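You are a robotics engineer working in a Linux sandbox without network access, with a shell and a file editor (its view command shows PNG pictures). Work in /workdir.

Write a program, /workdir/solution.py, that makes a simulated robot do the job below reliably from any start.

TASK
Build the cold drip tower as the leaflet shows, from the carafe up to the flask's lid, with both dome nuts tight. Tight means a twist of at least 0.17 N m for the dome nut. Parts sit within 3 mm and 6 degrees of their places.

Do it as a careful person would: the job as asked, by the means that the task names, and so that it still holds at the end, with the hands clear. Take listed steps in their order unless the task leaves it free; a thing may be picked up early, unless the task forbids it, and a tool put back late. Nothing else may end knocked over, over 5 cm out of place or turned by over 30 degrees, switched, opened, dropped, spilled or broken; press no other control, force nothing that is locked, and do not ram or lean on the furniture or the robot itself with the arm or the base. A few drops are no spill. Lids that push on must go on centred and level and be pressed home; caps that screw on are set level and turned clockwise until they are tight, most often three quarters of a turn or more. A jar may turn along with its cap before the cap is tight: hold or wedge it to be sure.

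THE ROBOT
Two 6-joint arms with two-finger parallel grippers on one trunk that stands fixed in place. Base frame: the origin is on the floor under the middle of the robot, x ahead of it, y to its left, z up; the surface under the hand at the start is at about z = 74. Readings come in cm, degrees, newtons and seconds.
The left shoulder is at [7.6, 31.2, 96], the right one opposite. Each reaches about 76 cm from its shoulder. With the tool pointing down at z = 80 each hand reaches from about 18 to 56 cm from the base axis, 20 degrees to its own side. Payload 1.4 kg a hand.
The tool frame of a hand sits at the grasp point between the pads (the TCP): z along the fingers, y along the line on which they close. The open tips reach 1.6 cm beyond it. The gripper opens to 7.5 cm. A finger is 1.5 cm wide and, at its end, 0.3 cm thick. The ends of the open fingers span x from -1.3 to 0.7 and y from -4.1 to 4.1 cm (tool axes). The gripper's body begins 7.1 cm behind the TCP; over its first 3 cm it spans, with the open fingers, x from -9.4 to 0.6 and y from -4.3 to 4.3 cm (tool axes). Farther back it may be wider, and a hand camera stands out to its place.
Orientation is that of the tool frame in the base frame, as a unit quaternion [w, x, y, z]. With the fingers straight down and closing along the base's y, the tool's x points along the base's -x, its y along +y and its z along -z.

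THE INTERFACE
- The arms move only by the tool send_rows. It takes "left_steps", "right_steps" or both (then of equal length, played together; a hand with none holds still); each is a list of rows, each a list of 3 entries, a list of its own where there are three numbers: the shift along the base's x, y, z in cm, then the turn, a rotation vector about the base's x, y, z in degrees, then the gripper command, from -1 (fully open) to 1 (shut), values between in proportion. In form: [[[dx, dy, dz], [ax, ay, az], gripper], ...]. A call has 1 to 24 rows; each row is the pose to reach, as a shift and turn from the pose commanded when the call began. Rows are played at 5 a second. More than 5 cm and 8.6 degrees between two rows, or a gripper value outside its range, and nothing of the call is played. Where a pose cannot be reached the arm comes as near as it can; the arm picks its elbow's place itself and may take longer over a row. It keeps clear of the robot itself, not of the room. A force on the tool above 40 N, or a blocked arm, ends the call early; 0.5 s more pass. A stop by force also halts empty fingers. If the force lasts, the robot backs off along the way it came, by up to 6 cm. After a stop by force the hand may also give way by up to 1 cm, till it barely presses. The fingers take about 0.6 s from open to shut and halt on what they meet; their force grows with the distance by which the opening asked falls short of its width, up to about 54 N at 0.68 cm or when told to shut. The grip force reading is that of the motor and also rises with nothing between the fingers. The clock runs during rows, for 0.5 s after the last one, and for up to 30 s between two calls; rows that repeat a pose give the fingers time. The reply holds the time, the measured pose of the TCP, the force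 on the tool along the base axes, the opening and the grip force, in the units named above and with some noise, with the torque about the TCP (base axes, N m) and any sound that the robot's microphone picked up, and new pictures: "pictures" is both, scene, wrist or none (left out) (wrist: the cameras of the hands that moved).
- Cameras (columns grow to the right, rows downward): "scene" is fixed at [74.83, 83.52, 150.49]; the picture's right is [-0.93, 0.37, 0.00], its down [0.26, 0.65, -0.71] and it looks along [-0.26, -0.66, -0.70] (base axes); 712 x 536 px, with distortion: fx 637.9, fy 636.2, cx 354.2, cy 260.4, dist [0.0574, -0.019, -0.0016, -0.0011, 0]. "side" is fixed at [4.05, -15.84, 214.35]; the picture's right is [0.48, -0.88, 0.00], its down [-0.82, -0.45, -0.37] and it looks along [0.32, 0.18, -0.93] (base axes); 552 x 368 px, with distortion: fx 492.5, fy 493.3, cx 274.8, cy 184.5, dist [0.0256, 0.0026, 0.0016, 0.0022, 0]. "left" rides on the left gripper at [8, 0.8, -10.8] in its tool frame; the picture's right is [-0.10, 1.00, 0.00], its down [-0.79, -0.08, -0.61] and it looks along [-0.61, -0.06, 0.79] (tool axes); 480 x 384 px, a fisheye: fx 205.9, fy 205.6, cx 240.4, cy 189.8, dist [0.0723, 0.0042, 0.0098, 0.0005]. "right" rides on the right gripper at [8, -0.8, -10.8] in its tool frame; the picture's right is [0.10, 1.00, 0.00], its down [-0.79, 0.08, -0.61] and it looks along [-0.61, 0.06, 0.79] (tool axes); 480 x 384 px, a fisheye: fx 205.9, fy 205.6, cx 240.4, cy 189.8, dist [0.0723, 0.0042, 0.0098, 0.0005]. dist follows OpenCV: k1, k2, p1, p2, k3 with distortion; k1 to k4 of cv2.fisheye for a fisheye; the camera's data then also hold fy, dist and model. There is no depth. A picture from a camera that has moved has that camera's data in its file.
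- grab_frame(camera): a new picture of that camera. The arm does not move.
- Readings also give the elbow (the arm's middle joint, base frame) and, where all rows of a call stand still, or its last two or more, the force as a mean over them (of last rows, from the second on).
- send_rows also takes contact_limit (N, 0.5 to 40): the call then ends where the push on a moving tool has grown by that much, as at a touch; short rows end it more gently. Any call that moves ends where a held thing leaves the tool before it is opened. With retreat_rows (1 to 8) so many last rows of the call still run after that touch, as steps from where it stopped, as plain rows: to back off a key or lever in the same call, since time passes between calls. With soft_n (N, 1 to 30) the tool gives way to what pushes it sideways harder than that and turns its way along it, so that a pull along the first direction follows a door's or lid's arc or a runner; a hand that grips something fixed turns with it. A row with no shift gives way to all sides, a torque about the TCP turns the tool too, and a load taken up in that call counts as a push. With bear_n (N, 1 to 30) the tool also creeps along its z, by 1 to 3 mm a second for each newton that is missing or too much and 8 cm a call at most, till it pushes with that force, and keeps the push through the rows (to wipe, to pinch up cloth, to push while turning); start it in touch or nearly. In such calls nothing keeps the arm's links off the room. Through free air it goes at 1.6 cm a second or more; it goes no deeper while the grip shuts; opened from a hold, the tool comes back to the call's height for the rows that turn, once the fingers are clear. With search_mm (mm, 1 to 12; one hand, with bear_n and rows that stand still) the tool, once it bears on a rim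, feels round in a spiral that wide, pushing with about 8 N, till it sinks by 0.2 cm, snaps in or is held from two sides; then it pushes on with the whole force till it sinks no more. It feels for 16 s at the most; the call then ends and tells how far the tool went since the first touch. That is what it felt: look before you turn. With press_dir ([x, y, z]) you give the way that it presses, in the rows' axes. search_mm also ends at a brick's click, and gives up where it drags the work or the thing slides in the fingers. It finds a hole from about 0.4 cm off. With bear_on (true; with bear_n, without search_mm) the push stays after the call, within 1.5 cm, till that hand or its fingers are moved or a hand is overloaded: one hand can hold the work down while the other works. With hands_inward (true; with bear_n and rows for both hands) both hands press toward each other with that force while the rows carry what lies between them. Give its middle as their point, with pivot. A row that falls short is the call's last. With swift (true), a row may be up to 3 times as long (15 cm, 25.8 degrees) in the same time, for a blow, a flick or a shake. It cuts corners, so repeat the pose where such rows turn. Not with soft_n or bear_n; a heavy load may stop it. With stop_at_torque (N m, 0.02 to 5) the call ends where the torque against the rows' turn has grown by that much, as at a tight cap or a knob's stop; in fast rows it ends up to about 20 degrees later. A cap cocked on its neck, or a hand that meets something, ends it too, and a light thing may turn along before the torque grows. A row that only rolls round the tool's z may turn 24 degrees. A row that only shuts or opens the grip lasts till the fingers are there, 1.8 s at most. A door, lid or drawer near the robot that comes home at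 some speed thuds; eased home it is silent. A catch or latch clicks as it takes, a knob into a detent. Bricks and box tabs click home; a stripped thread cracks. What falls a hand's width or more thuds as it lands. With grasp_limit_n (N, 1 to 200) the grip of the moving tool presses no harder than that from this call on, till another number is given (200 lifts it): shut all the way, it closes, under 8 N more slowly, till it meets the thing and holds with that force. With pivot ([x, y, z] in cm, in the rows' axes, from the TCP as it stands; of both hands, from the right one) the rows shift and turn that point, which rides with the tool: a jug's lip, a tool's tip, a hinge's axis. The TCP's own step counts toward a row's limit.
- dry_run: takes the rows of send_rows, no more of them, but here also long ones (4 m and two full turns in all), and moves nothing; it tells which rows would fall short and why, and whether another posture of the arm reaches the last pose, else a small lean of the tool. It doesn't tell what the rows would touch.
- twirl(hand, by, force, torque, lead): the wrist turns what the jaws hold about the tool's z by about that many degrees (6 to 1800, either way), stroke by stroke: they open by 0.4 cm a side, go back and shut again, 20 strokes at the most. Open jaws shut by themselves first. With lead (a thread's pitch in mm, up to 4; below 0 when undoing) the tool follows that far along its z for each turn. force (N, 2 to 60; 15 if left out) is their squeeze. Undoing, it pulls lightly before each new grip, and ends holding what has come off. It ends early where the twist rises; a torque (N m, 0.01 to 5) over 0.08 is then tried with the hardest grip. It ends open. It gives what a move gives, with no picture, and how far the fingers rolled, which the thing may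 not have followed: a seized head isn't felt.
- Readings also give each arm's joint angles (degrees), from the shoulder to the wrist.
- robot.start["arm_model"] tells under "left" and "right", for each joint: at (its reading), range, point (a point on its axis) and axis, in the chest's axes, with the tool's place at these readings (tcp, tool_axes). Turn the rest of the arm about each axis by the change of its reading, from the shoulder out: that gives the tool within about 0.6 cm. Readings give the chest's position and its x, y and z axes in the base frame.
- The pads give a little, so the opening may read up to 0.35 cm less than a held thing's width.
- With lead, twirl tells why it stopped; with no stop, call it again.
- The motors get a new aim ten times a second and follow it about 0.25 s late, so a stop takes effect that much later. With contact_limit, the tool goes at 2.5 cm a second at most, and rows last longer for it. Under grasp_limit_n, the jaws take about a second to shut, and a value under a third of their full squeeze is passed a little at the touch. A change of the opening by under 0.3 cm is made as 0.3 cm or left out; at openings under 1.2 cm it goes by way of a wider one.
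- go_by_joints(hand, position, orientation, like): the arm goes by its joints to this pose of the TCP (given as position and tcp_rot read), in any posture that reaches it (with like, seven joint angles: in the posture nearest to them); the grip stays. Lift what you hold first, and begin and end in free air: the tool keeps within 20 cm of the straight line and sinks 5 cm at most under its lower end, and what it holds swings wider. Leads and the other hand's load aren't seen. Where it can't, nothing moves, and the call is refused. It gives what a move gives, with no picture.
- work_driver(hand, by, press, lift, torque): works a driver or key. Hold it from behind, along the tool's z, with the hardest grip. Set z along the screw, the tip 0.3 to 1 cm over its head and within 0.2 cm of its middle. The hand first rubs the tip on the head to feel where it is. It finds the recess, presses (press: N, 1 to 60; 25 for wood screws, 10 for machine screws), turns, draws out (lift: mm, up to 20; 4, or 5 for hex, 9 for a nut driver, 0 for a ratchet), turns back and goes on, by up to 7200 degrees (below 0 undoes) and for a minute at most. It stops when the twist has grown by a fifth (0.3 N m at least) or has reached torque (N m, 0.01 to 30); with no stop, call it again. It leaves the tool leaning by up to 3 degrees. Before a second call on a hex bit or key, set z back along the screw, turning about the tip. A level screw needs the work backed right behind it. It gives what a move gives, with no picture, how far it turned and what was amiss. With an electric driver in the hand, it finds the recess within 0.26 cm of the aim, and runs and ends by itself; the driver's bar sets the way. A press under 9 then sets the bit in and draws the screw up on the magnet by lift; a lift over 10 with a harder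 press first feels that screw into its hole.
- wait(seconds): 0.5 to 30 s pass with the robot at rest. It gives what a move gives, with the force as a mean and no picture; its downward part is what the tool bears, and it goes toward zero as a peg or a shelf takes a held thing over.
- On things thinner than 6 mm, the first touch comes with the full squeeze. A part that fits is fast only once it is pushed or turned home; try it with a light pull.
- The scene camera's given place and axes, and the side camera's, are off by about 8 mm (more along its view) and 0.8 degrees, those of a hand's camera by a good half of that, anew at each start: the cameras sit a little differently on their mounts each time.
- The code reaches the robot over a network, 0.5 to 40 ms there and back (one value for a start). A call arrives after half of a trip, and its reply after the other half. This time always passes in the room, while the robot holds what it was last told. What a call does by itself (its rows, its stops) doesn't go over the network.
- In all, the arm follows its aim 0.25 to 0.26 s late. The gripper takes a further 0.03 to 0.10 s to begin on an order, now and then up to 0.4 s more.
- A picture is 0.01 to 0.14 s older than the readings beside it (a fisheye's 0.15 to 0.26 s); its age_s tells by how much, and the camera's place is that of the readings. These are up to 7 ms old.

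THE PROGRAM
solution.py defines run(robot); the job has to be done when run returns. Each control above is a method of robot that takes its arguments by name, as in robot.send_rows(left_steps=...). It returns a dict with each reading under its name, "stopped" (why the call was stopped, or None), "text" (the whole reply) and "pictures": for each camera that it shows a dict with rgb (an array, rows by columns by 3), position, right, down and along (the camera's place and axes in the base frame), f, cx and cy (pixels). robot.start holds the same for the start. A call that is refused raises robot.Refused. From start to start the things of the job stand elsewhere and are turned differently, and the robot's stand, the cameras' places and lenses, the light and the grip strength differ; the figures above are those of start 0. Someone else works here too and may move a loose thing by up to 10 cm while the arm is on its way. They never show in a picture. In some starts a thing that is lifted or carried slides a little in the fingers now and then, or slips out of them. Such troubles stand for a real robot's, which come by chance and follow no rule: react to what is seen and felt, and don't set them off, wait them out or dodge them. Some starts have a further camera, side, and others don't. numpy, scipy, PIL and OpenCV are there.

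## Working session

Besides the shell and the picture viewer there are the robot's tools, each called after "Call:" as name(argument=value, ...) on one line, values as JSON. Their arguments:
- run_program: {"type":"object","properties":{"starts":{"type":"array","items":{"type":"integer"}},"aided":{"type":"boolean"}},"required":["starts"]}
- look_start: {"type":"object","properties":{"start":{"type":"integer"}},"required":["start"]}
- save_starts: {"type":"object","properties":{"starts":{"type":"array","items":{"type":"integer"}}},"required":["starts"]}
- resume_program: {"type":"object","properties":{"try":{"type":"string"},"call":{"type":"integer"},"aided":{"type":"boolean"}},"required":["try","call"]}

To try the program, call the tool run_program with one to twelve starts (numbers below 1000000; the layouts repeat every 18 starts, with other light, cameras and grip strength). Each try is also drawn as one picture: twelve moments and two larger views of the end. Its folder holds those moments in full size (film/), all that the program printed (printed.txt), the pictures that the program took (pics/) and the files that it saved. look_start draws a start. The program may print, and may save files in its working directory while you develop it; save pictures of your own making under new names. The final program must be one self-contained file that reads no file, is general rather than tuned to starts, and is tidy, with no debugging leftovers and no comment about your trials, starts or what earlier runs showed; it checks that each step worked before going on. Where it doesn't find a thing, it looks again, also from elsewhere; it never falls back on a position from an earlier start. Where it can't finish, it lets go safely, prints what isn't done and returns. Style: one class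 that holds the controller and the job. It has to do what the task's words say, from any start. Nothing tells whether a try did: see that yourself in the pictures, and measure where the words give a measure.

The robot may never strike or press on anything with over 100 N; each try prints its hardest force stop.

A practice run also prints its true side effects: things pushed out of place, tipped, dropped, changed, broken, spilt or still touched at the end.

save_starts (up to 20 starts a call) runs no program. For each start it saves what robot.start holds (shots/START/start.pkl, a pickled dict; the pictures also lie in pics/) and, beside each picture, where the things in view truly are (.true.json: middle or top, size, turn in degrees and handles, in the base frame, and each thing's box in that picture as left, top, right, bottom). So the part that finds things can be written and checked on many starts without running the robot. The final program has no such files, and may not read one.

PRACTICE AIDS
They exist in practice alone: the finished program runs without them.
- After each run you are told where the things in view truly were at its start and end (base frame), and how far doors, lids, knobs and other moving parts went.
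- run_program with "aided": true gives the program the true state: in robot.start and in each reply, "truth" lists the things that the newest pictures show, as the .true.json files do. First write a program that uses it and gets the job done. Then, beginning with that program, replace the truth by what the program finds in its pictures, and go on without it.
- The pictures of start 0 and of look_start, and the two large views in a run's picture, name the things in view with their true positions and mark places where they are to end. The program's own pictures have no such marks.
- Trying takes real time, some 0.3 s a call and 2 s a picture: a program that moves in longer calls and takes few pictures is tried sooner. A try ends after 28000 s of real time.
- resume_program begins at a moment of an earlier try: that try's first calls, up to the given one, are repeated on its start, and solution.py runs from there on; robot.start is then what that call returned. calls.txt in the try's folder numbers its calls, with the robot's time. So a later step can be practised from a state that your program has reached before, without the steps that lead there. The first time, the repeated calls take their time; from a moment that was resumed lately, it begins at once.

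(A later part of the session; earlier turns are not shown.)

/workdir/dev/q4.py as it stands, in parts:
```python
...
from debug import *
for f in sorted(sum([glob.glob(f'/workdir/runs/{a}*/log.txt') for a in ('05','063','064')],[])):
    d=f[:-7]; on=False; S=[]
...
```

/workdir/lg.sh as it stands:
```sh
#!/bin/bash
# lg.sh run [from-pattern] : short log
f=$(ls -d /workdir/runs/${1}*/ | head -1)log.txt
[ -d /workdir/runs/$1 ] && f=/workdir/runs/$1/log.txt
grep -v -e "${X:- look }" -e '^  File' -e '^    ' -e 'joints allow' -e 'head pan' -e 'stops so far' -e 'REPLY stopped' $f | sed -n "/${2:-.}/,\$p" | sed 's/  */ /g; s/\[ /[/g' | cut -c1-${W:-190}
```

Call:
run_program(starts=[228,229,230,231,232,233,234,235,236,237,238,239], aided=true)

```text
start 228: the program ran to its end; ended at 1299 s after 899 calls; force stops 0; side effects: none; picture: runs/067_start228/film.png
truly, at the start (base frame, cm): drip tower base middle [39.5, 4.7, 87.8], turned -124.0 degrees; small carafe middle [48.8, 44.7, 78.7], turned -90.0 degrees; drip collar middle [39.3, 44.7, 75.5], turned -90.0 degrees; tower shelf middle [52.9, -29.0, 76.0], turned -77.0 degrees; tower shelf middle [41.5, -23.8, 76.2], turned -90.0 degrees; spacer tube middle [34.3, -13.8, 79.6], turned -90.0 degrees; spacer tube middle [34.3, -33.8, 79.6], turned -90.0 degrees; grounds beaker middle [48.8, 36.2, 78.0], turned -90.0 degrees; stem filter middle [39.3, 36.2, 76.7], turned -90.0 degrees; spreader dish middle [39.3, 27.7, 75.2], turned -90.0 degrees; drip valve middle [32.8, -23.8, 76.4], turned -90.0 degrees; flask seal middle [29.8, 40.7, 75.5], turned -90.0 degrees; water flask middle [48.8, 27.7, 79.1], turned -90.0 degrees; flask lid middle [29.8, 31.7, 75.9], turned -90.0 degrees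; dome nut middle [28.6, -16.3, 75.6], turned 90.0 degrees; dome nut middle [28.6, -31.3, 75.6], turned 90.0 degrees
truly, at the end (base frame, cm): drip tower base middle [38.1, 1.6, 87.8], turned -175.0 degrees; small carafe middle [38.1, 1.5, 79.9], turned -166.0 degrees; drip collar middle [38.1, 1.4, 84.4], turned -162.0 degrees; tower shelf middle [38.1, 1.6, 99.8], turned -176.0 degrees; tower shelf middle [38.1, 1.5, 88.1], turned 5.0 degrees; spacer tube middle [45.9, 2.2, 93.9], turned -102.0 degrees; spacer tube middle [30.4, 1.0, 93.9], turned 13.0 degrees; grounds beaker middle [38.2, 1.4, 91.1], turned -143.0 degrees; stem filter middle [38.2, 1.3, 91.4], turned 179.0 degrees; spreader dish middle [38.2, 1.3, 94.9], turned -167.0 degrees; drip valve middle [38.1, 1.6, 100.2], turned -101.0 degrees; flask seal middle [38.1, 1.6, 102.0], turned 150.0 degrees; water flask middle [38.1, 1.7, 106.0], turned -131.0 degrees; flask lid middle [38.0, 1.7, 111.6], turned 155.0 degrees; dome nut middle [45.9, 2.2, 101.6], turned 76.0 degrees; dome nut middle [30.3, 0.9, 101.6], turned 36.0 degrees
Setback: the dish is not where it was
Setback: stopped in row 5 (right hand): the held thing left the tool; the commanded pose is now the measured one
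The tower is built.
parts 15 wall 2690 cpu 185

start 229: the program ran to its end; ended at 1251 s after 872 calls; force stops 0; side effects: none; picture: runs/067_start229/film.png
truly, at the start (base frame, cm): drip tower base middle [50.9, 12.1, 87.8], turned 92.0 degrees; small carafe middle [61.7, 49.7, 78.7], turned -91.0 degrees; drip collar middle [52.2, 49.9, 75.5], turned -91.0 degrees; tower shelf middle [70.3, -3.0, 75.7], turned 64.0 degrees; tower shelf middle [56.2, -22.4, 76.1], turned -109.0 degrees; spacer tube middle [49.1, -7.3, 79.6], turned -93.0 degrees; spacer tube middle [48.2, -27.3, 79.6], turned -93.0 degrees; grounds beaker middle [61.6, 41.2, 78.0], turned -91.0 degrees; stem filter middle [52.1, 41.4, 76.7], turned -91.0 degrees; spreader dish middle [51.9, 32.9, 75.2], turned -91.0 degrees; drip valve middle [47.1, -17.2, 76.4], turned -93.0 degrees; flask seal middle [42.7, 46.1, 75.5], turned -91.0 degrees; water flask middle [61.4, 32.7, 79.1], turned -91.0 degrees; flask lid middle [42.5, 37.1, 75.9], turned -91.0 degrees; dome nut middle [43.3, -9.5, 75.6], turned 87.0 degrees; dome nut middle [42.6, -24.5, 75.6], turned 87.0 degrees
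truly, at the end (base frame, cm): drip tower base middle [45.1, 8.7, 87.8], turned 89.0 degrees; small carafe middle [45.1, 8.6, 79.9], turned -81.0 degrees; drip collar middle [45.2, 8.6, 84.4], turned -98.0 degrees; tower shelf middle [45.1, 8.7, 99.8], turned 89.0 degrees; tower shelf middle [45.1, 8.6, 88.1], turned -91.0 degrees; spacer tube middle [45.3, 16.4, 93.9], turned -130.0 degrees; spacer tube middle [44.9, 0.9, 93.9], turned -64.0 degrees; grounds beaker middle [45.2, 8.6, 91.1], turned -55.0 degrees; stem filter middle [45.2, 8.5, 91.4], turned -135.0 degrees; spreader dish middle [45.2, 8.6, 94.9], turned -100.0 degrees; drip valve middle [45.0, 8.8, 100.2], turned -71.0 degrees; flask seal middle [45.1, 8.7, 101.9], turned -139.0 degrees; water flask middle [45.0, 8.8, 105.9], turned -117.0 degrees; flask lid middle [44.9, 8.9, 111.5], turned -137.0 degrees; dome nut middle [45.2, 16.5, 101.6], turned 83.0 degrees; dome nut middle [44.9, 0.9, 101.6], turned 84.0 degrees
Setback: the spacer is not in the hand as it should be
The tower is built.
parts 15 wall 2507 cpu 197

start 230: the program ran to its end; ended at 1286 s after 870 calls; force stops 0; side effects: none; picture: runs/067_start230/film.png
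truly, at the start (base frame, cm): drip tower base middle [35.1, 12.2, 87.8], turned 151.0 degrees; small carafe middle [43.0, 52.1, 78.7], turned -87.0 degrees; drip collar middle [35.5, 51.0, 75.5], turned 103.0 degrees; tower shelf middle [37.5, -3.6, 75.4], turned 0.0 degrees; tower shelf middle [36.5, -18.8, 76.2], turned -90.0 degrees; spacer tube middle [29.3, -8.8, 79.6], turned -90.0 degrees; spacer tube middle [29.3, -28.8, 79.6], turned -90.0 degrees; grounds beaker middle [43.3, 43.6, 78.0], turned -87.0 degrees; stem filter middle [33.9, 43.1, 76.7], turned -87.0 degrees; spreader dish middle [34.2, 34.7, 75.2], turned -87.0 degrees; drip valve middle [27.8, -18.8, 76.4], turned -90.0 degrees; flask seal middle [24.2, 47.2, 75.5], turned -87.0 degrees; water flask middle [43.7, 35.1, 79.1], turned -87.0 degrees; flask lid middle [24.6, 38.2, 75.9], turned -87.0 degrees; dome nut middle [23.6, -11.3, 75.6], turned 90.0 degrees; dome nut middle [23.6, -26.3, 75.6], turned 90.0 degrees
truly, at the end (base frame, cm): drip tower base middle [35.1, 12.2, 87.8], turned 151.0 degrees; small carafe middle [35.1, 12.2, 79.9], turned -23.0 degrees; drip collar middle [35.0, 12.2, 84.4], turned 12.0 degrees; tower shelf middle [35.2, 12.3, 99.8], turned -29.0 degrees; tower shelf middle [35.1, 12.2, 88.1], turned -29.0 degrees; spacer tube middle [28.4, 15.9, 93.9], turned -109.0 degrees; spacer tube middle [42.0, 8.5, 93.9], turned 12.0 degrees; grounds beaker middle [35.1, 12.1, 91.1], turned -167.0 degrees; stem filter middle [35.1, 12.2, 91.4], turned 159.0 degrees; spreader dish middle [35.1, 12.2, 94.9], turned -131.0 degrees; drip valve middle [35.2, 12.3, 100.2], turned -127.0 degrees; flask seal middle [35.2, 12.2, 101.9], turned 140.0 degrees; water flask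 middle [35.2, 12.2, 105.9], turned -126.0 degrees; flask lid middle [35.2, 12.2, 111.5], turned 161.0 degrees; dome nut middle [28.3, 16.0, 101.6], turned -5.0 degrees; dome nut middle [42.0, 8.5, 101.6], turned 46.0 degrees
Setback: the nut has turned in the fingers
Setback: left hand out of reach, approached as far as the arm can
Setback: the lid is not where it was
The tower is built.
parts 15 wall 2619 cpu 191

start 231: the program ran to its end; ended at 1206 s after 856 calls; force stops 0; side effects: none; picture: runs/067_start231/film.png
truly, at the start (base frame, cm): drip tower base middle [36.7, 11.9, 87.8], turned 177.0 degrees; small carafe middle [43.3, 50.0, 78.7], turned -93.0 degrees; drip collar middle [35.8, 50.1, 75.5], turned -29.0 degrees; tower shelf middle [47.3, -22.7, 76.1], turned -116.0 degrees; tower shelf middle [36.3, -19.0, 76.2], turned -91.0 degrees; spacer tube middle [29.3, -8.8, 79.6], turned -91.0 degrees; spacer tube middle [28.9, -28.8, 79.6], turned -91.0 degrees; grounds beaker middle [42.9, 41.5, 78.0], turned -93.0 degrees; stem filter middle [33.4, 42.0, 76.7], turned -93.0 degrees; spreader dish middle [32.9, 33.5, 75.2], turned -93.0 degrees; drip valve middle [27.6, -18.8, 76.4], turned -91.0 degrees; flask seal middle [24.1, 47.0, 75.5], turned -93.0 degrees; water flask middle [42.4, 33.0, 79.1], turned -93.0 degrees; flask lid middle [23.6, 38.0, 75.9], turned -93.0 degrees; dome nut middle [23.6, -11.2, 75.6], turned 89.0 degrees; dome nut middle [23.3, -26.2, 75.6], turned 89.0 degrees
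truly, at the end (base frame, cm): drip tower base middle [36.7, 11.9, 87.8], turned 177.0 degrees; small carafe middle [36.7, 11.9, 79.9], turned -170.0 degrees; drip collar middle [36.7, 11.8, 84.4], turned -72.0 degrees; tower shelf middle [36.8, 11.9, 99.8], turned -3.0 degrees; tower shelf middle [36.7, 11.9, 88.1], turned -3.0 degrees; spacer tube middle [44.6, 11.5, 93.9], turned -62.0 degrees; spacer tube middle [28.9, 12.2, 93.9], turned 22.0 degrees; grounds beaker middle [36.8, 11.9, 91.1], turned -152.0 degrees; stem filter middle [36.7, 11.7, 91.4], turned -179.0 degrees; spreader dish middle [36.8, 11.8, 94.9], turned 150.0 degrees; drip valve middle [36.9, 11.9, 100.2], turned -134.0 degrees; flask seal middle [36.8, 11.9, 102.0], turned 131.0 degrees; water flask middle [36.7, 11.9, 106.0], turned -133.0 degrees; flask lid middle [36.5, 12.0, 111.6], turned 142.0 degrees; dome nut middle [44.5, 11.5, 101.6], turned 132.0 degrees; dome nut middle [28.9, 12.3, 101.6], turned 38.0 degrees
Setback: stopped in row 6 (left hand): the held thing left the tool; the commanded pose is now the measured one
The tower is built.
parts 15 wall 2462 cpu 155

start 232: the program ran to its end; ended at 1205 s after 834 calls; force stops 0; side effects: none; picture: runs/067_start232/film.png
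truly, at the start (base frame, cm): drip tower base middle [39.9, 7.9, 87.8], turned 133.0 degrees; small carafe middle [42.9, 48.2, 78.7], turned 108.0 degrees; drip collar middle [33.4, 46.6, 75.5], turned -87.0 degrees; tower shelf middle [47.1, -17.1, 76.1], turned 85.0 degrees; tower shelf middle [38.1, -26.4, 76.0], turned 87.0 degrees; spacer tube middle [28.2, -14.0, 79.6], turned -92.0 degrees; spacer tube middle [27.6, -34.0, 79.6], turned -92.0 degrees; grounds beaker middle [43.3, 38.6, 78.0], turned -87.0 degrees; stem filter middle [33.8, 38.1, 76.7], turned -87.0 degrees; spreader dish middle [34.2, 29.7, 75.2], turned -87.0 degrees; drip valve middle [26.4, -24.0, 76.4], turned -92.0 degrees; flask seal middle [24.1, 42.2, 75.5], turned -87.0 degrees; water flask middle [43.7, 30.1, 79.1], turned -87.0 degrees; flask lid middle [24.6, 33.2, 75.9], turned -87.0 degrees; dome nut middle [22.4, -16.4, 75.6], turned 88.0 degrees; dome nut middle [22.0, -31.4, 75.6], turned 88.0 degrees
truly, at the end (base frame, cm): drip tower base middle [39.9, 7.9, 87.8], turned 133.0 degrees; small carafe middle [39.8, 7.8, 79.9], turned 150.0 degrees; drip collar middle [39.9, 7.9, 84.4], turned -21.0 degrees; tower shelf middle [39.9, 7.9, 99.8], turned 133.0 degrees; tower shelf middle [39.9, 7.9, 88.1], turned 133.0 degrees; spacer tube middle [34.5, 13.6, 93.9], turned -119.0 degrees; spacer tube middle [45.1, 2.2, 93.9], turned 19.0 degrees; grounds beaker middle [39.9, 7.9, 91.1], turned -16.0 degrees; stem filter middle [40.0, 8.0, 91.4], turned -84.0 degrees; spreader dish middle [39.9, 7.9, 94.9], turned -89.0 degrees; drip valve middle [39.9, 7.9, 100.2], turned -128.0 degrees; flask seal middle [39.9, 7.9, 101.9], turned 149.0 degrees; water flask middle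 [39.9, 8.0, 105.9], turned -118.0 degrees; flask lid middle [39.8, 8.0, 111.5], turned 146.0 degrees; dome nut middle [45.2, 2.2, 101.6], turned -148.0 degrees; dome nut middle [34.5, 13.6, 101.6], turned -45.0 degrees
Setback: the seal is not to be seen where it should be
The tower is built.
parts 15 wall 2466 cpu 151

start 233: the program ran to its end; ended at 1205 s after 826 calls; force stops 0; side effects: none; picture: runs/067_start233/film.png
truly, at the start (base frame, cm): drip tower base middle [58.4, -4.0, 87.8], turned 32.0 degrees; small carafe middle [61.9, 34.7, 78.7], turned -89.0 degrees; drip collar middle [54.7, 33.3, 75.5], turned 15.0 degrees; tower shelf middle [65.7, -32.2, 76.2], turned -111.0 degrees; tower shelf middle [55.1, -33.2, 76.2], turned -93.0 degrees; spacer tube middle [48.3, -22.9, 79.6], turned -93.0 degrees; spacer tube middle [47.4, -42.9, 79.6], turned -93.0 degrees; grounds beaker middle [62.1, 26.2, 78.0], turned -89.0 degrees; stem filter middle [52.6, 26.0, 76.7], turned -89.0 degrees; spreader dish middle [52.7, 17.5, 75.2], turned -89.0 degrees; drip valve middle [46.4, -32.8, 76.4], turned -93.0 degrees; flask seal middle [43.0, 30.4, 75.5], turned -89.0 degrees; water flask middle [62.2, 17.7, 79.1], turned -89.0 degrees; flask lid middle [43.1, 21.4, 75.9], turned -89.0 degrees; dome nut middle [42.5, -25.2, 75.6], turned 87.0 degrees; dome nut middle [41.8, -40.1, 75.6], turned 87.0 degrees
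truly, at the end (base frame, cm): drip tower base middle [43.3, -1.7, 87.8], turned 85.0 degrees; small carafe middle [43.2, -1.7, 79.9], turned -85.0 degrees; drip collar middle [43.3, -1.7, 84.4], turned 18.0 degrees; tower shelf middle [43.3, -1.7, 99.8], turned -96.0 degrees; tower shelf middle [43.4, -1.7, 88.1], turned -95.0 degrees; spacer tube middle [42.6, -9.4, 93.9], turned -77.0 degrees; spacer tube middle [44.0, 6.1, 93.9], turned -33.0 degrees; grounds beaker middle [43.4, -1.7, 91.1], turned -104.0 degrees; stem filter middle [43.5, -1.6, 91.4], turned -109.0 degrees; spreader dish middle [43.5, -1.7, 94.9], turned -104.0 degrees; drip valve middle [43.2, -1.6, 100.2], turned -57.0 degrees; flask seal middle [43.2, -1.6, 101.9], turned -132.0 degrees; water flask middle [43.1, -1.7, 105.9], turned -116.0 degrees; flask lid middle [43.1, -1.8, 111.5], turned -113.0 degrees; dome nut middle [42.6, -9.4, 101.6], turned 72.0 degrees; dome nut middle [44.0, 6.1, 101.6], turned 65.0 degrees
Setback: the beaker is not where it was
The tower is built.
parts 15 wall 2475 cpu 140

start 234: the program ran to its end; ended at 1178 s after 804 calls; force stops 0; side effects: none; picture: runs/067_start234/film.png
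truly, at the start (base frame, cm): drip tower base middle [52.6, 10.1, 87.8], turned -18.0 degrees; small carafe middle [56.6, 52.0, 78.7], turned -83.0 degrees; drip collar middle [48.2, 51.8, 75.5], turned 81.0 degrees; tower shelf middle [60.3, -12.4, 76.1], turned 69.0 degrees; tower shelf middle [49.7, -18.9, 76.2], turned -89.0 degrees; spacer tube middle [42.2, -9.0, 79.6], turned -89.0 degrees; spacer tube middle [42.7, -29.0, 79.6], turned -89.0 degrees; grounds beaker middle [57.6, 43.6, 78.0], turned -83.0 degrees; stem filter middle [48.2, 42.4, 76.7], turned -83.0 degrees; spreader dish middle [49.2, 34.0, 75.2], turned -83.0 degrees; drip valve middle [41.0, -19.1, 76.4], turned -89.0 degrees; flask seal middle [38.2, 45.8, 75.5], turned -83.0 degrees; water flask middle [58.6, 35.1, 79.1], turned -83.0 degrees; flask lid middle [39.3, 36.8, 75.9], turned -83.0 degrees; dome nut middle [36.6, -11.7, 75.6], turned 91.0 degrees; dome nut middle [37.0, -26.7, 75.6], turned 91.0 degrees
truly, at the end (base frame, cm): drip tower base middle [40.1, 5.5, 87.8], turned -85.0 degrees; small carafe middle [40.2, 5.4, 79.9], turned -86.0 degrees; drip collar middle [40.3, 5.4, 84.4], turned 8.0 degrees; tower shelf middle [40.2, 5.6, 99.8], turned 95.0 degrees; tower shelf middle [40.2, 5.5, 88.1], turned -85.0 degrees; spacer tube middle [39.4, 13.3, 93.9], turned -92.0 degrees; spacer tube middle [40.9, -2.2, 93.9], turned -56.0 degrees; grounds beaker middle [40.3, 5.5, 91.1], turned -58.0 degrees; stem filter middle [40.4, 5.6, 91.4], turned -111.0 degrees; spreader dish middle [40.4, 5.5, 94.9], turned -103.0 degrees; drip valve middle [40.1, 5.6, 100.2], turned -64.0 degrees; flask seal middle [40.2, 5.6, 101.9], turned -147.0 degrees; water flask middle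 [40.2, 5.6, 105.9], turned -122.0 degrees; flask lid middle [40.1, 5.6, 111.5], turned -130.0 degrees; dome nut middle [39.4, 13.3, 101.6], turned 83.0 degrees; dome nut middle [40.9, -2.2, 101.6], turned 94.0 degrees
The tower is built.
parts 15 wall 2509 cpu 162

start 235: the program ran to its end; ended at 1073 s after 717 calls; force stops 0; side effects: none; picture: runs/067_start235/film.png
truly, at the start (base frame, cm): drip tower base middle [44.9, 5.9, 87.8], turned -33.0 degrees; small carafe middle [52.7, 45.9, 78.7], turned -94.0 degrees; drip collar middle [43.2, 46.5, 75.5], turned -94.0 degrees; tower shelf middle [57.0, -20.7, 76.1], turned -80.0 degrees; tower shelf middle [46.1, -24.1, 76.2], turned -91.0 degrees; spacer tube middle [39.0, -14.0, 79.6], turned -91.0 degrees; spacer tube middle [38.8, -34.0, 79.6], turned -91.0 degrees; grounds beaker middle [52.1, 37.4, 78.0], turned -94.0 degrees; stem filter middle [45.0, 39.1, 76.7], turned -112.0 degrees; spreader dish middle [42.1, 29.5, 75.2], turned -94.0 degrees; drip valve middle [37.4, -24.0, 76.4], turned -91.0 degrees; flask seal middle [33.5, 43.1, 75.5], turned -94.0 degrees; water flask middle [51.6, 29.0, 79.1], turned -94.0 degrees; flask lid middle [32.9, 34.1, 75.9], turned -94.0 degrees; dome nut middle [33.3, -16.4, 75.6], turned 89.0 degrees; dome nut middle [33.2, -31.4, 75.6], turned 89.0 degrees
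truly, at the end (base frame, cm): drip tower base middle [38.5, 3.1, 87.8], turned -3.0 degrees; small carafe middle [38.5, 3.2, 79.9], turned -172.0 degrees; drip collar middle [38.5, 3.1, 84.4], turned -128.0 degrees; tower shelf middle [38.6, 3.2, 99.8], turned -3.0 degrees; tower shelf middle [38.6, 3.2, 88.1], turned -3.0 degrees; spacer tube middle [30.7, 3.6, 93.9], turned -63.0 degrees; spacer tube middle [46.3, 2.7, 93.9], turned -47.0 degrees; grounds beaker middle [38.6, 3.1, 91.1], turned -145.0 degrees; stem filter middle [38.6, 3.0, 91.4], turned -173.0 degrees; spreader dish middle [38.7, 3.1, 94.9], turned 163.0 degrees; drip valve middle [38.6, 3.1, 100.2], turned -59.0 degrees; flask seal middle [34.0, 5.4, 78.2], turned -24.0 degrees; water flask middle [51.6, 29.0, 79.1], turned -94.0 degrees; flask lid middle [32.9, 34.1, 75.9], turned -94.0 degrees; dome nut middle [46.3, 2.7, 101.6], turned 59.0 degrees; dome nut middle [30.7, 3.6, 101.6], turned 148.0 degrees
Setback: stopped in row 18 (left hand): the held thing left the tool; the commanded pose is now the measured one
Setback: no hand can take the seal to its place
Setback: no hand can take the seal to its place
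Setback: no hand can take the seal to its place
Setback: no hand can take the seal to its place
Setback: no hand can take the seal to its place
Setback: no hand can take the seal to its place
Stopped: no hand can take the seal to its place. Not done: seal, flask, lid
parts 12 wall 2205 cpu 128

start 236: the program ran to its end; ended at 1382 s after 964 calls; force stops 0; side effects: none; picture: runs/067_start236/film.png
truly, at the start (base frame, cm): drip tower base middle [38.2, 8.0, 87.8], turned -140.0 degrees; small carafe middle [43.7, 45.0, 78.7], turned -95.0 degrees; drip collar middle [34.2, 45.8, 75.5], turned -95.0 degrees; tower shelf middle [48.9, -17.4, 76.1], turned -111.0 degrees; tower shelf middle [35.4, -20.6, 76.2], turned 82.0 degrees; spacer tube middle [29.6, -13.8, 79.6], turned -94.0 degrees; spacer tube middle [28.3, -33.8, 79.6], turned -94.0 degrees; grounds beaker middle [42.9, 36.5, 78.0], turned -95.0 degrees; stem filter middle [32.3, 39.0, 76.7], turned 59.0 degrees; spreader dish middle [32.8, 28.8, 75.2], turned -95.0 degrees; drip valve middle [27.5, -23.7, 76.4], turned -94.0 degrees; flask seal middle [24.4, 42.6, 75.5], turned -95.0 degrees; water flask middle [42.2, 28.0, 79.1], turned -95.0 degrees; flask lid middle [23.6, 33.6, 75.9], turned -95.0 degrees; dome nut middle [23.8, -16.0, 75.6], turned 86.0 degrees; dome nut middle [22.8, -30.9, 75.6], turned 86.0 degrees
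truly, at the end (base frame, cm): drip tower base middle [38.0, 3.7, 87.8], turned -178.0 degrees; small carafe middle [38.0, 3.7, 79.9], turned -160.0 degrees; drip collar middle [38.1, 3.6, 84.4], turned -153.0 degrees; tower shelf middle [38.0, 3.6, 88.1], turned 2.0 degrees; tower shelf middle [38.1, 3.7, 99.8], turned -179.0 degrees; spacer tube middle [30.3, 3.5, 93.9], turned -125.0 degrees; spacer tube middle [45.8, 3.9, 93.9], turned 12.0 degrees; grounds beaker middle [38.1, 3.6, 91.1], turned -137.0 degrees; stem filter middle [38.0, 3.5, 91.4], turned -50.0 degrees; spreader dish middle [38.1, 3.6, 94.9], turned -145.0 degrees; drip valve middle [38.1, 3.7, 100.2], turned -135.0 degrees; flask seal middle [38.1, 3.7, 101.9], turned 134.0 degrees; water flask middle [38.1, 3.7, 105.9], turned -135.0 degrees; flask lid middle [38.2, 3.7, 111.5], turned 138.0 degrees; dome nut middle [45.8, 3.9, 101.6], turned -4.0 degrees; dome nut middle [30.2, 3.5, 101.6], turned 98.0 degrees
Setback: stopped in row 6 (left hand): the held thing left the tool; the commanded pose is now the measured one
Setback: stopped in row 5 (right hand): the held thing left the tool; the commanded pose is now the measured one
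The tower is built.
parts 15 wall 2802 cpu 247

start 237: the program ran to its end; ended at 1305 s after 916 calls; force stops 0; side effects: none; picture: runs/067_start237/film.png
truly, at the start (base frame, cm): drip tower base middle [62.8, 3.7, 87.8], turned 0.0 degrees; small carafe middle [62.7, 40.1, 78.7], turned -89.0 degrees; drip collar middle [53.2, 39.8, 75.5], turned -89.0 degrees; tower shelf middle [67.8, -36.5, 76.0], turned 93.0 degrees; tower shelf middle [55.2, -29.1, 76.2], turned -90.0 degrees; spacer tube middle [48.0, -19.1, 79.6], turned -90.0 degrees; spacer tube middle [48.0, -39.1, 79.6], turned -90.0 degrees; grounds beaker middle [62.9, 31.6, 78.0], turned -89.0 degrees; stem filter middle [54.1, 30.1, 76.7], turned 95.0 degrees; spreader dish middle [53.6, 22.8, 75.2], turned -89.0 degrees; drip valve middle [46.5, -29.1, 76.4], turned -90.0 degrees; flask seal middle [43.8, 35.6, 75.5], turned -89.0 degrees; water flask middle [63.1, 23.1, 79.1], turned -89.0 degrees; flask lid middle [44.0, 26.6, 75.9], turned -89.0 degrees; dome nut middle [42.3, -21.6, 75.6], turned 90.0 degrees; dome nut middle [42.3, -36.6, 75.6], turned 90.0 degrees
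truly, at the end (base frame, cm): drip tower base middle [43.9, 0.8, 87.8], turned 86.0 degrees; small carafe middle [44.0, 0.7, 79.9], turned -84.0 degrees; drip collar middle [44.1, 0.7, 84.4], turned -103.0 degrees; tower shelf middle [44.0, 0.8, 99.8], turned 86.0 degrees; tower shelf middle [44.0, 0.8, 88.1], turned -94.0 degrees; spacer tube middle [43.4, -7.0, 93.9], turned -81.0 degrees; spacer tube middle [44.4, 8.6, 93.9], turned -36.0 degrees; grounds beaker middle [43.9, 0.8, 91.1], turned -64.0 degrees; stem filter middle [44.0, 0.8, 91.4], turned 70.0 degrees; spreader dish middle [44.0, 0.8, 94.9], turned -91.0 degrees; drip valve middle [44.0, 0.8, 100.2], turned -43.0 degrees; flask seal middle [44.0, 0.8, 101.9], turned -134.0 degrees; water flask middle [43.9, 0.8, 105.9], turned -112.0 degrees; flask lid middle [43.9, 0.8, 111.5], turned -119.0 degrees; dome nut middle [44.4, 8.6, 101.6], turned 76.0 degrees; dome nut middle [43.4, -7.0, 101.6], turned 110.0 degrees
Setback: stopped in row 6 (left hand): the held thing left the tool; the commanded pose is now the measured one
Setback: the dish is not where it was
Setback: the dish is not where it was
Setback: the dish has to be taken in another way
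Setback: the shelf is not where it was
The tower is built.
parts 15 wall 2597 cpu 156

start 238: the simulator could not run this start; take another

start 239: the program ran to its end; ended at 1203 s after 847 calls; force stops 0; side effects: none; picture: runs/067_start239/film.png
truly, at the start (base frame, cm): drip tower base middle [38.7, 12.9, 87.8], turned -148.0 degrees; small carafe middle [43.2, 50.1, 78.7], turned -95.0 degrees; drip collar middle [33.8, 51.0, 75.5], turned -95.0 degrees; tower shelf middle [48.0, -14.7, 76.1], turned -73.0 degrees; tower shelf middle [36.8, -18.6, 76.2], turned -87.0 degrees; spacer tube middle [29.1, -9.0, 79.6], turned -87.0 degrees; spacer tube middle [30.1, -28.9, 79.6], turned -87.0 degrees; grounds beaker middle [41.1, 42.5, 78.0], turned -24.0 degrees; stem filter middle [33.0, 42.6, 76.7], turned -95.0 degrees; spreader dish middle [32.2, 34.1, 75.2], turned -95.0 degrees; drip valve middle [28.1, -19.0, 76.4], turned -87.0 degrees; flask seal middle [23.9, 47.9, 75.5], turned -95.0 degrees; water flask middle [41.6, 33.2, 79.1], turned -95.0 degrees; flask lid middle [23.1, 39.0, 75.9], turned -95.0 degrees; dome nut middle [23.5, -11.8, 75.6], turned 93.0 degrees; dome nut middle [24.3, -26.7, 75.6], turned 93.0 degrees
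truly, at the end (base frame, cm): drip tower base middle [38.3, 6.6, 87.8], turned -177.0 degrees; small carafe middle [38.4, 6.6, 79.9], turned -142.0 degrees; drip collar middle [38.4, 6.5, 84.4], turned -162.0 degrees; tower shelf middle [38.3, 6.6, 99.8], turned 3.0 degrees; tower shelf middle [38.4, 6.6, 88.1], turned 3.0 degrees; spacer tube middle [30.6, 6.2, 93.9], turned -123.0 degrees; spacer tube middle [46.2, 7.0, 93.9], turned 16.0 degrees; grounds beaker middle [38.3, 6.6, 91.1], turned -90.0 degrees; stem filter middle [38.4, 6.5, 91.4], turned -163.0 degrees; spreader dish middle [38.3, 6.5, 94.9], turned -136.0 degrees; drip valve middle [38.3, 6.7, 100.2], turned -91.0 degrees; flask seal middle [38.3, 6.7, 101.9], turned 110.0 degrees; water flask middle [38.3, 6.8, 105.9], turned -134.0 degrees; flask lid middle [38.2, 6.7, 111.5], turned 134.0 degrees; dome nut middle [30.5, 6.1, 101.6], turned 42.0 degrees; dome nut middle [46.1, 7.0, 101.6], turned 124.0 degrees
The tower is built.
parts 15 wall 2513 cpu 170
```

```bash
cd /workdir; ./lg.sh 067_start235 "pick seal" | cut -c1-200 | head -50; X=zzzz ./lg.sh 067_start235 "pick seal" | head -24
```

```text
[687 1020s] pick seal left az 47 tilt 38 worst 2.8 [33.74 43.18 74.44]
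[697 1036s] gap 3.98 grip moved [-0.27 -0.02 0.09 0.44 -0.72 -0.16]
[697 1036s] seat seal
[699 1044s] REPLY heard thud
[699 1044s] CUT stopped in row 18 (left hand): the held thing left the tool; the commanded pose is now the measured one
[699 1044s] TROUBLE RuntimeError('stopped in row 18 (left hand): the held thing left the tool; the commanded pose is now the measured one') drive:1896 < follow:1901 < glide:1905 < go:1964 < 
[699 1044s] == saved t1
[699 1044s] LOST seal [41.19 12.21 108.89] gap 1.46
[700 1046s] FIND AGAIN seal [41.19 12.21 74. ]
[702 1048s] TRUTH elsewhere seal [34.0, 5.4, 78.2] tilt 71 yaw -24.0
[702 1048s] f289 find l ['seal'] seal:0.92/0.8/52 seal err[0.25 -0.16 -0.05] lean 70.7/71
[702 1048s] FIND AGAIN seal [34.26 4.18 77.78]
[704 1051s] TROUBLE RuntimeError('no hand can take the seal to its place') fetch:2212 < add_part:2471 < add_part:2875 < noted:2836
[704 1051s] == saved t2
[704 1051s] FIND AGAIN seal [33.9 4.51 78.26]
[706 1054s] TROUBLE RuntimeError('no hand can take the seal to its place') fetch:2212 < add_part:2471 < add_part:2875 < noted:2836
[706 1054s] == saved t3
[706 1054s] FIND AGAIN seal [33.97 4.43 78.29]
[708 1058s] TROUBLE RuntimeError('no hand can take the seal to its place') fetch:2212 < add_part:2471 < add_part:2875 < noted:2836
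[708 1058s] == saved t4
[708 1058s] FIND AGAIN seal [34.01 4.46 78.29]
[710 1061s] TROUBLE RuntimeError('no hand can take the seal to its place') fetch:2212 < add_part:2471 < add_part:2875 < noted:2836
[710 1061s] == saved t5
[710 1061s] FIND AGAIN seal [33.98 4.45 78.29]
[712 1064s] TROUBLE RuntimeError('no hand can take the seal to its place') fetch:2212 < add_part:2471 < add_part:2875 < noted:2836
[712 1064s] == saved t6
[712 1064s] FIND AGAIN seal [33.98 4.46 78.29]
[714 1067s] TROUBLE RuntimeError('no hand can take the seal to its place') fetch:2212 < add_part:2471 < add_part:2875 < noted:2836
[714 1067s] == saved t7
[687 1020s] pick seal left az 47 tilt 38 worst 2.8 [33.74 43.18 74.44]
[690 1028s] f285 look l lid:0.85/0.8/134 flas:0.85/0.7/68 seal:0.86/0.8/154 err[0.2 0.07 0.06] lean 0.0/0
[692 1029s] f286 look l lid:0.82/0.8/140 flas:0.80/0.8/53 seal:0.81/0.8/136 err[0.21 0.09 0.06] lean 0.1/0
[697 1036s] f287 look l lid:0.90/0.8/102 flas:0.91/0.8/61 seal*:0.95/0.9/126 err[0.39 0.17 -0.01] lean 0.2/1
[697 1036s] gap 3.98 grip moved [-0.27 -0.02 0.09 0.44 -0.72 -0.16]
[697 1036s] seat seal
[699 1044s] REPLY heard thud
[699 1044s] CUT stopped in row 18 (left hand): the held thing left the tool; the commanded pose is now the measured one
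[699 1044s] TROUBLE RuntimeError('stopped in row 18 (left hand): the held thing left the tool; the commanded pose is now the measured one') drive:1896 < follow:1901 < glide:1905 < go:1964 < 
[699 1044s] == saved t1
[699 1044s] LOST seal [41.19 12.21 108.89] gap 1.46
[700 1046s] FIND AGAIN seal [41.19 12.21 74. ]
[702 1048s] f288 look l shel:0.89/0.8/61 shel:0.82/0.9/92 base:0.88/0.8/118 spac:0.97/0.9/59 
[702 1048s] TRUTH elsewhere seal [34.0, 5.4, 78.2] tilt 71 yaw -24.0
[702 1048s] f289 find l ['seal'] seal:0.92/0.8/52 seal err[0.25 -0.16 -0.05] lean 70.7/71
[702 1048s] FIND AGAIN seal [34.26 4.18 77.78]
[704 1051s] f289 look l shel:0.97/0.8/35 spac:0.91/1.0/70 shel:0.85/0.9/80 base:0.94/0.9/117 
[704 1051s] TROUBLE RuntimeError('no hand can take the seal to its place') fetch:2212 < add_part:2471 < add_part:2875 < noted:2836
[704 1051s] == saved t2
[704 1051s] FIND AGAIN seal [33.9 4.51 78.26]
[706 1054s] f290 look l shel:0.94/0.9/82 spac:0.96/1.0/69 shel:0.78/0.9/78 base:0.92/0.9/108 
[706 1054s] TROUBLE RuntimeError('no hand can take the seal to its place') fetch:2212 < add_part:2471 < add_part:2875 < noted:2836
[706 1054s] == saved t3
[706 1054s] FIND AGAIN seal [33.97 4.43 78.29]
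```

View /workdir/runs/067_start235/film.png

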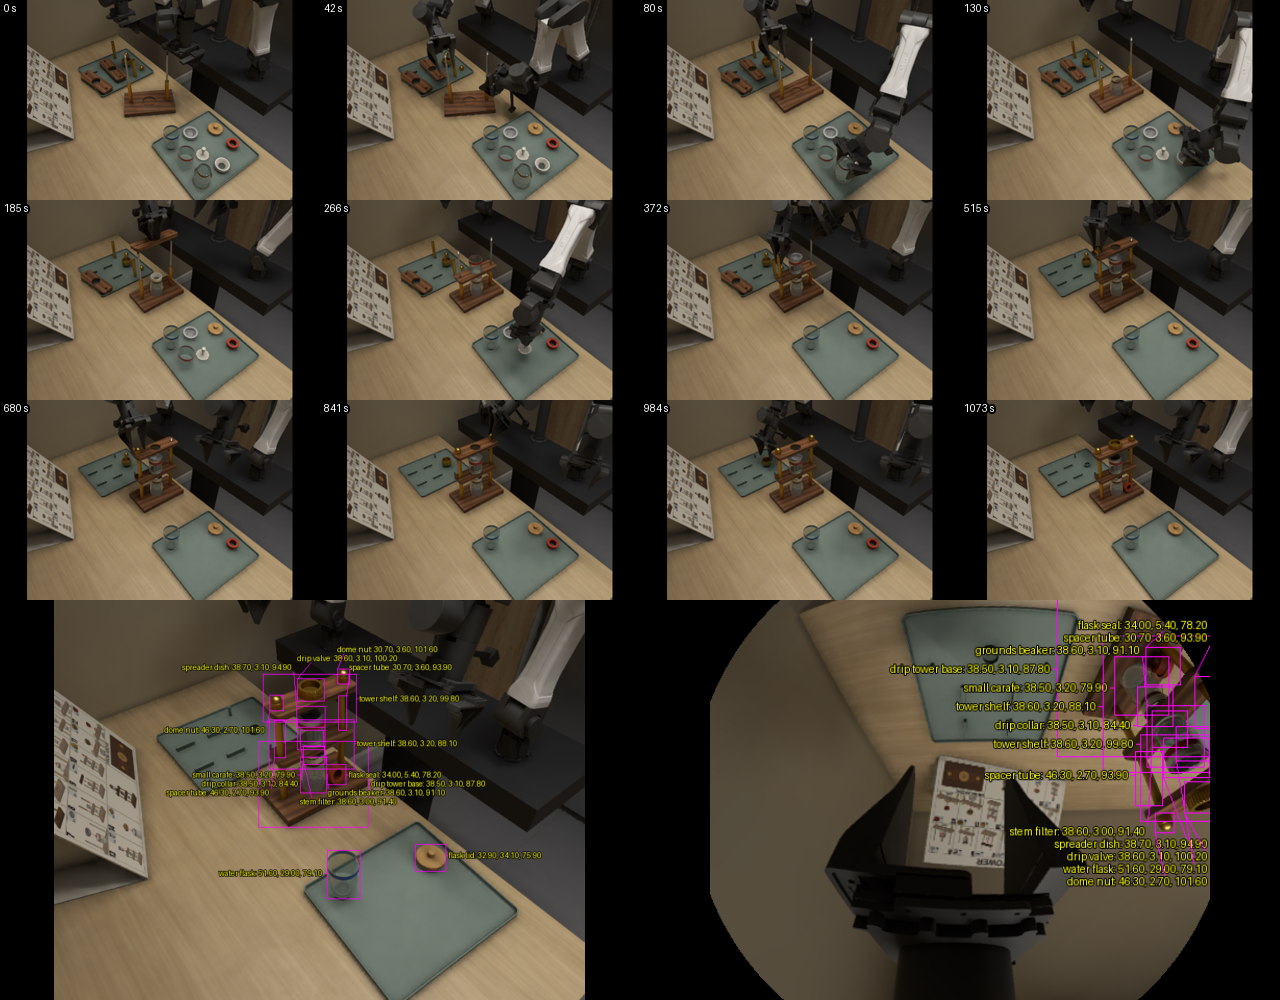

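```bash
cd /workdir; grep -H "LOST" runs/0[3-6]*/log.txt | sed 's/runs\///; s/\/log.txt//; s/start//; s/  */ /g; s/\[ /[/g' | awk '{z=$(NF-2); gsub("]","",z); if (z=="") z=$(NF-3); if (z+0>82) print}' | cut -c1-110; echo; grep -h "LOST" runs/0[5-6]*/log.txt | wc -l; grep -h -A1 "pick seal" runs/06[347]*/log.txt | grep -c "pick seal"; grep -h -A5 "pick seal" runs/06[347]*/log.txt | grep "grip moved" | sed 's/  */ /g' | cut -d']' -f2 | tr '\n' ';' | cut -c1-1900; grep -n "^HANDLING" -A22 dev/plan.py
```

```text
043_10:[738 847s] LOST seal [45.97 16.66 107.69] gap 1.84
051_45:[236 337s] LOST dish [38.71 26.25 86.25] gap 2.77
051_45:[743 1064s] LOST valve [33.44 -14.77 88.42] gap 3.31
051_50:[25 79s] LOST carafe [36.98 32.51 90.52] gap 3.28
051_52:[587 821s] LOST nut [33.52 14.78 104.45] gap 0.02
053_50:[25 79s] LOST carafe [36.98 32.51 90.52] gap 3.28
054_50:[25 79s] LOST carafe [36.98 32.51 90.52] gap 3.28
055_54:[498 617s] LOST nut [37.99 -22.3 85.61] gap 0.0
055_55:[357 467s] LOST spacer [21.86 1.72 108.2 ] gap 0.0
055_67:[986 1521s] LOST nut [42.41 -1.86 104.39] gap 0.0
059_123:[156 236s] LOST beaker [53.8 48.24 85.16] gap 1.99
059_123:[617 981s] LOST nut [24.43 -19.28 86.95] gap 0.0
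059_135:[555 811s] LOST nut [25.47 -18. 84.98] gap 0.0
063_208:[289 422s] LOST spacer [44.6 -31.21 83.92] gap 0.0
063_210:[766 1114s] LOST nut [46.01 1.91 104.78] gap 0.0
064_220:[493 658s] LOST nut [47.17 3.34 105.11] gap 0.0
065_220:[506 661s] LOST nut [49.7 5.08 105.18] gap 0.0
067_231:[225 268s] LOST dish [32.65 32.52 84.14] gap 4.11
067_235:[699 1044s] LOST seal [41.19 12.21 108.89] gap 1.46

31
32
 gap 3.68 grip moved [-0.19 -0.02 -0.08 0.27 -1.08 -0.14; gap 3.72 grip moved [-0.06 -0.02 -0.08 -0.08 -1.34 0.54; gap 3.97 grip moved [ 0. 0.03 -0.07 -0.85 1.16 0.46; gap 3.81 grip moved [-0.17 -0.03 -0.11 0.1 -1.37 0.24; gap 3.96 grip moved [-0.05 -0.08 -0.14 0.41 0.17 -0.13; gap 3.81 grip moved [-0.19 0.02 0.02 -0.44 -0.17 0.58; gap 3.99 grip moved [-0.15 -0.02 -0.04 -0.02 -0.79 -0.07; gap 3.92 grip moved [-0.17 0.01 0.13 0.23 0.47 0.33; gap 3.96 grip moved [-0.1 -0.01 -0.13 -0.4 -0.87 0.22; gap 3.63 grip moved [-0.25 -0. 0.05 -0.51 -1.28 0.32; gap 3.87 grip moved [-0.07 -0.01 0.09 0.43 0.26 0.15; gap 3.73 grip moved [-0.19 0. -0. -0.61 -0.3 0.28; gap 3.73 grip moved [-0.07 -0.01 -0.17 0.03 -0.92 0.12; gap 3.69 grip moved [-0.21 -0.03 0.02 -0.63 1.11 -0.04; gap 3.71 grip moved [-0.11 -0.02 -0.13 0.99 -1.3 -0.38; gap 3.86 grip moved [-0.2 0.03 0.14 -0.55 -0.01 0.43; gap 3.91 grip moved [-0.28 -0. 0.04 -0.65 0.7 -0.06; gap 4.05 grip moved [-0.16 0.03 -0.08 -0.28 -1.52 0.07; gap 3.91 grip moved [-0.17 -0.03 0.02 0.36 -0.65 -0.23; gap 3.89 grip moved [-0.17 -0. 0.01 0.03 -0.13 0.17; gap 3.63 grip moved [-0.07 -0. -0.05 -0.32 0.41 0.19; gap 3.61 grip moved [-0.19 -0.01 0.02 -0.75 0.02 0.67; gap 3.86 grip moved [-0.19 0.03 -0.03 -0.93 0.19 0.55; gap 3.71 grip moved [-0.09 -0.02 -0.11 0.03 -1.25 0.22; gap 3.84 grip moved [-0.1 -0.01 -0.04 -0.04 -1.2 0.09; gap 4.0 grip moved [-0.31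 -0.05 0.22 -0.22 -0.29 -0.14; gap 3.98 grip moved [-0.33 -0.01 -0.04 0.02 -0.49 -0.27; gap 4.06 grip moved [-0.21 -0.02 0.15 0.33 -0.32 0.01; gap 3.98 grip moved [-0.27 -0.02 0.09 0.44 -0.72 -0.16; gap 4.01 grip moved [-0.06 -0.01 0.03 -0.15 -1.65 0.35; gap 3.97 grip moved [-0.16 0. -0.03 -0.53 -0.04 -0.34; gap 3.82 grip moved [-0.09 0. -0.06 -0.05 -1.37 0.08;
205:HANDLING = dict(
206-    carafe=handling(5.84, (3.2,), (45, 40, 52, 33), 20, 0.55),
207-    collar=handling(5.0, (0.7,), (36, 42, 30, 24), 20, 0.9),
208-    shelf=handling(2.7, (-0.65, -0.45), (27, 30, 23, 33, 36, 39), 200, 1.0, rise=3.0, slack=-1.9),
209-    beaker=handling(5.6, (3.6,), (45, 40, 52, 33), 20, 1.2),
210-    filter=handling(1.38, (3.2,), (26, 32, 20), 20, 5.5, rise=3.5, slack=0.6),
211-    dish=handling(5.8, (0.7,), (36, 42, 30, 24), 20, 0.65, short=0.25),
212-    spacer=handling(1.58, (6.0, 4.5), (45, 52, 38, 60), 15, 1.0),
213-    nut=handling(2.4, (0.35,), (36, 42, 30), 20, 1.0, short=0.65),
214-    valve=handling(4.96, (2.5,), (40, 46, 33), 25, 2.17),
215-    seal=handling(4.42, (1.35,), (38, 44, 32), 5, 1.46, short=1.1),
216-    flask=handling(5.78, (5.0, 3.6), (48, 55, 42), 35, 1.9, press=15),
217-    lid=handling(1.56, (1.8,), (44, 49, 38), 35, 0.65, press=5))
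218-SHELF_END = handling(5.78, (0.1, 0.4), (30, 38, 20, 46, 52, 58, 10), 200, 1.0, rise=3.0, along=-7.3)
219-ANY_TILT = (36, 27, 45, 18, 9, 0, -6, -12, 54, 63, 72)
220-
221-# How wide a fallen part is where it can be taken, and at which of its heights that is.
222-GIRTHS = dict(carafe=(5.84, 2.8, 1.6, 4.2), beaker=(5.6, 3.0, 4.5), flask=(5.78, 4.5, 6.5), spacer=(1.58, 2.5, 4.0), collar=(5.0, 1.5),
223-              dish=(5.8, 1.15), filter=(4.74, 0.3), seal=(3.52, 0.7), lid=(5.88, 1.0), valve=(4.96, 3.05), nut=(2.4, 0.6))
224-
225-# Fingers that spread in a shelf's hole hold it firmly only while they are so deep in it that their gap stays under this.
226-DEEP_GAP = 2.78
227-
```

```bash
cd /workdir/dev; python3 show.py 067_start235 all 0 286 287 288 >/dev/null 2>&1; grep -h "left the tool" ../runs/0[5-6]*/log.txt | grep CUT | sed 's/.*stopped in row \([0-9]*\).*/\1/' | sort -n | uniq -c | tr '\n' ';'
```

```text
      7 1;      7 4;      4 5;     19 6;      1 7;      2 8;      8 9;      2 11;      1 15;      1 18;      1 21;
```

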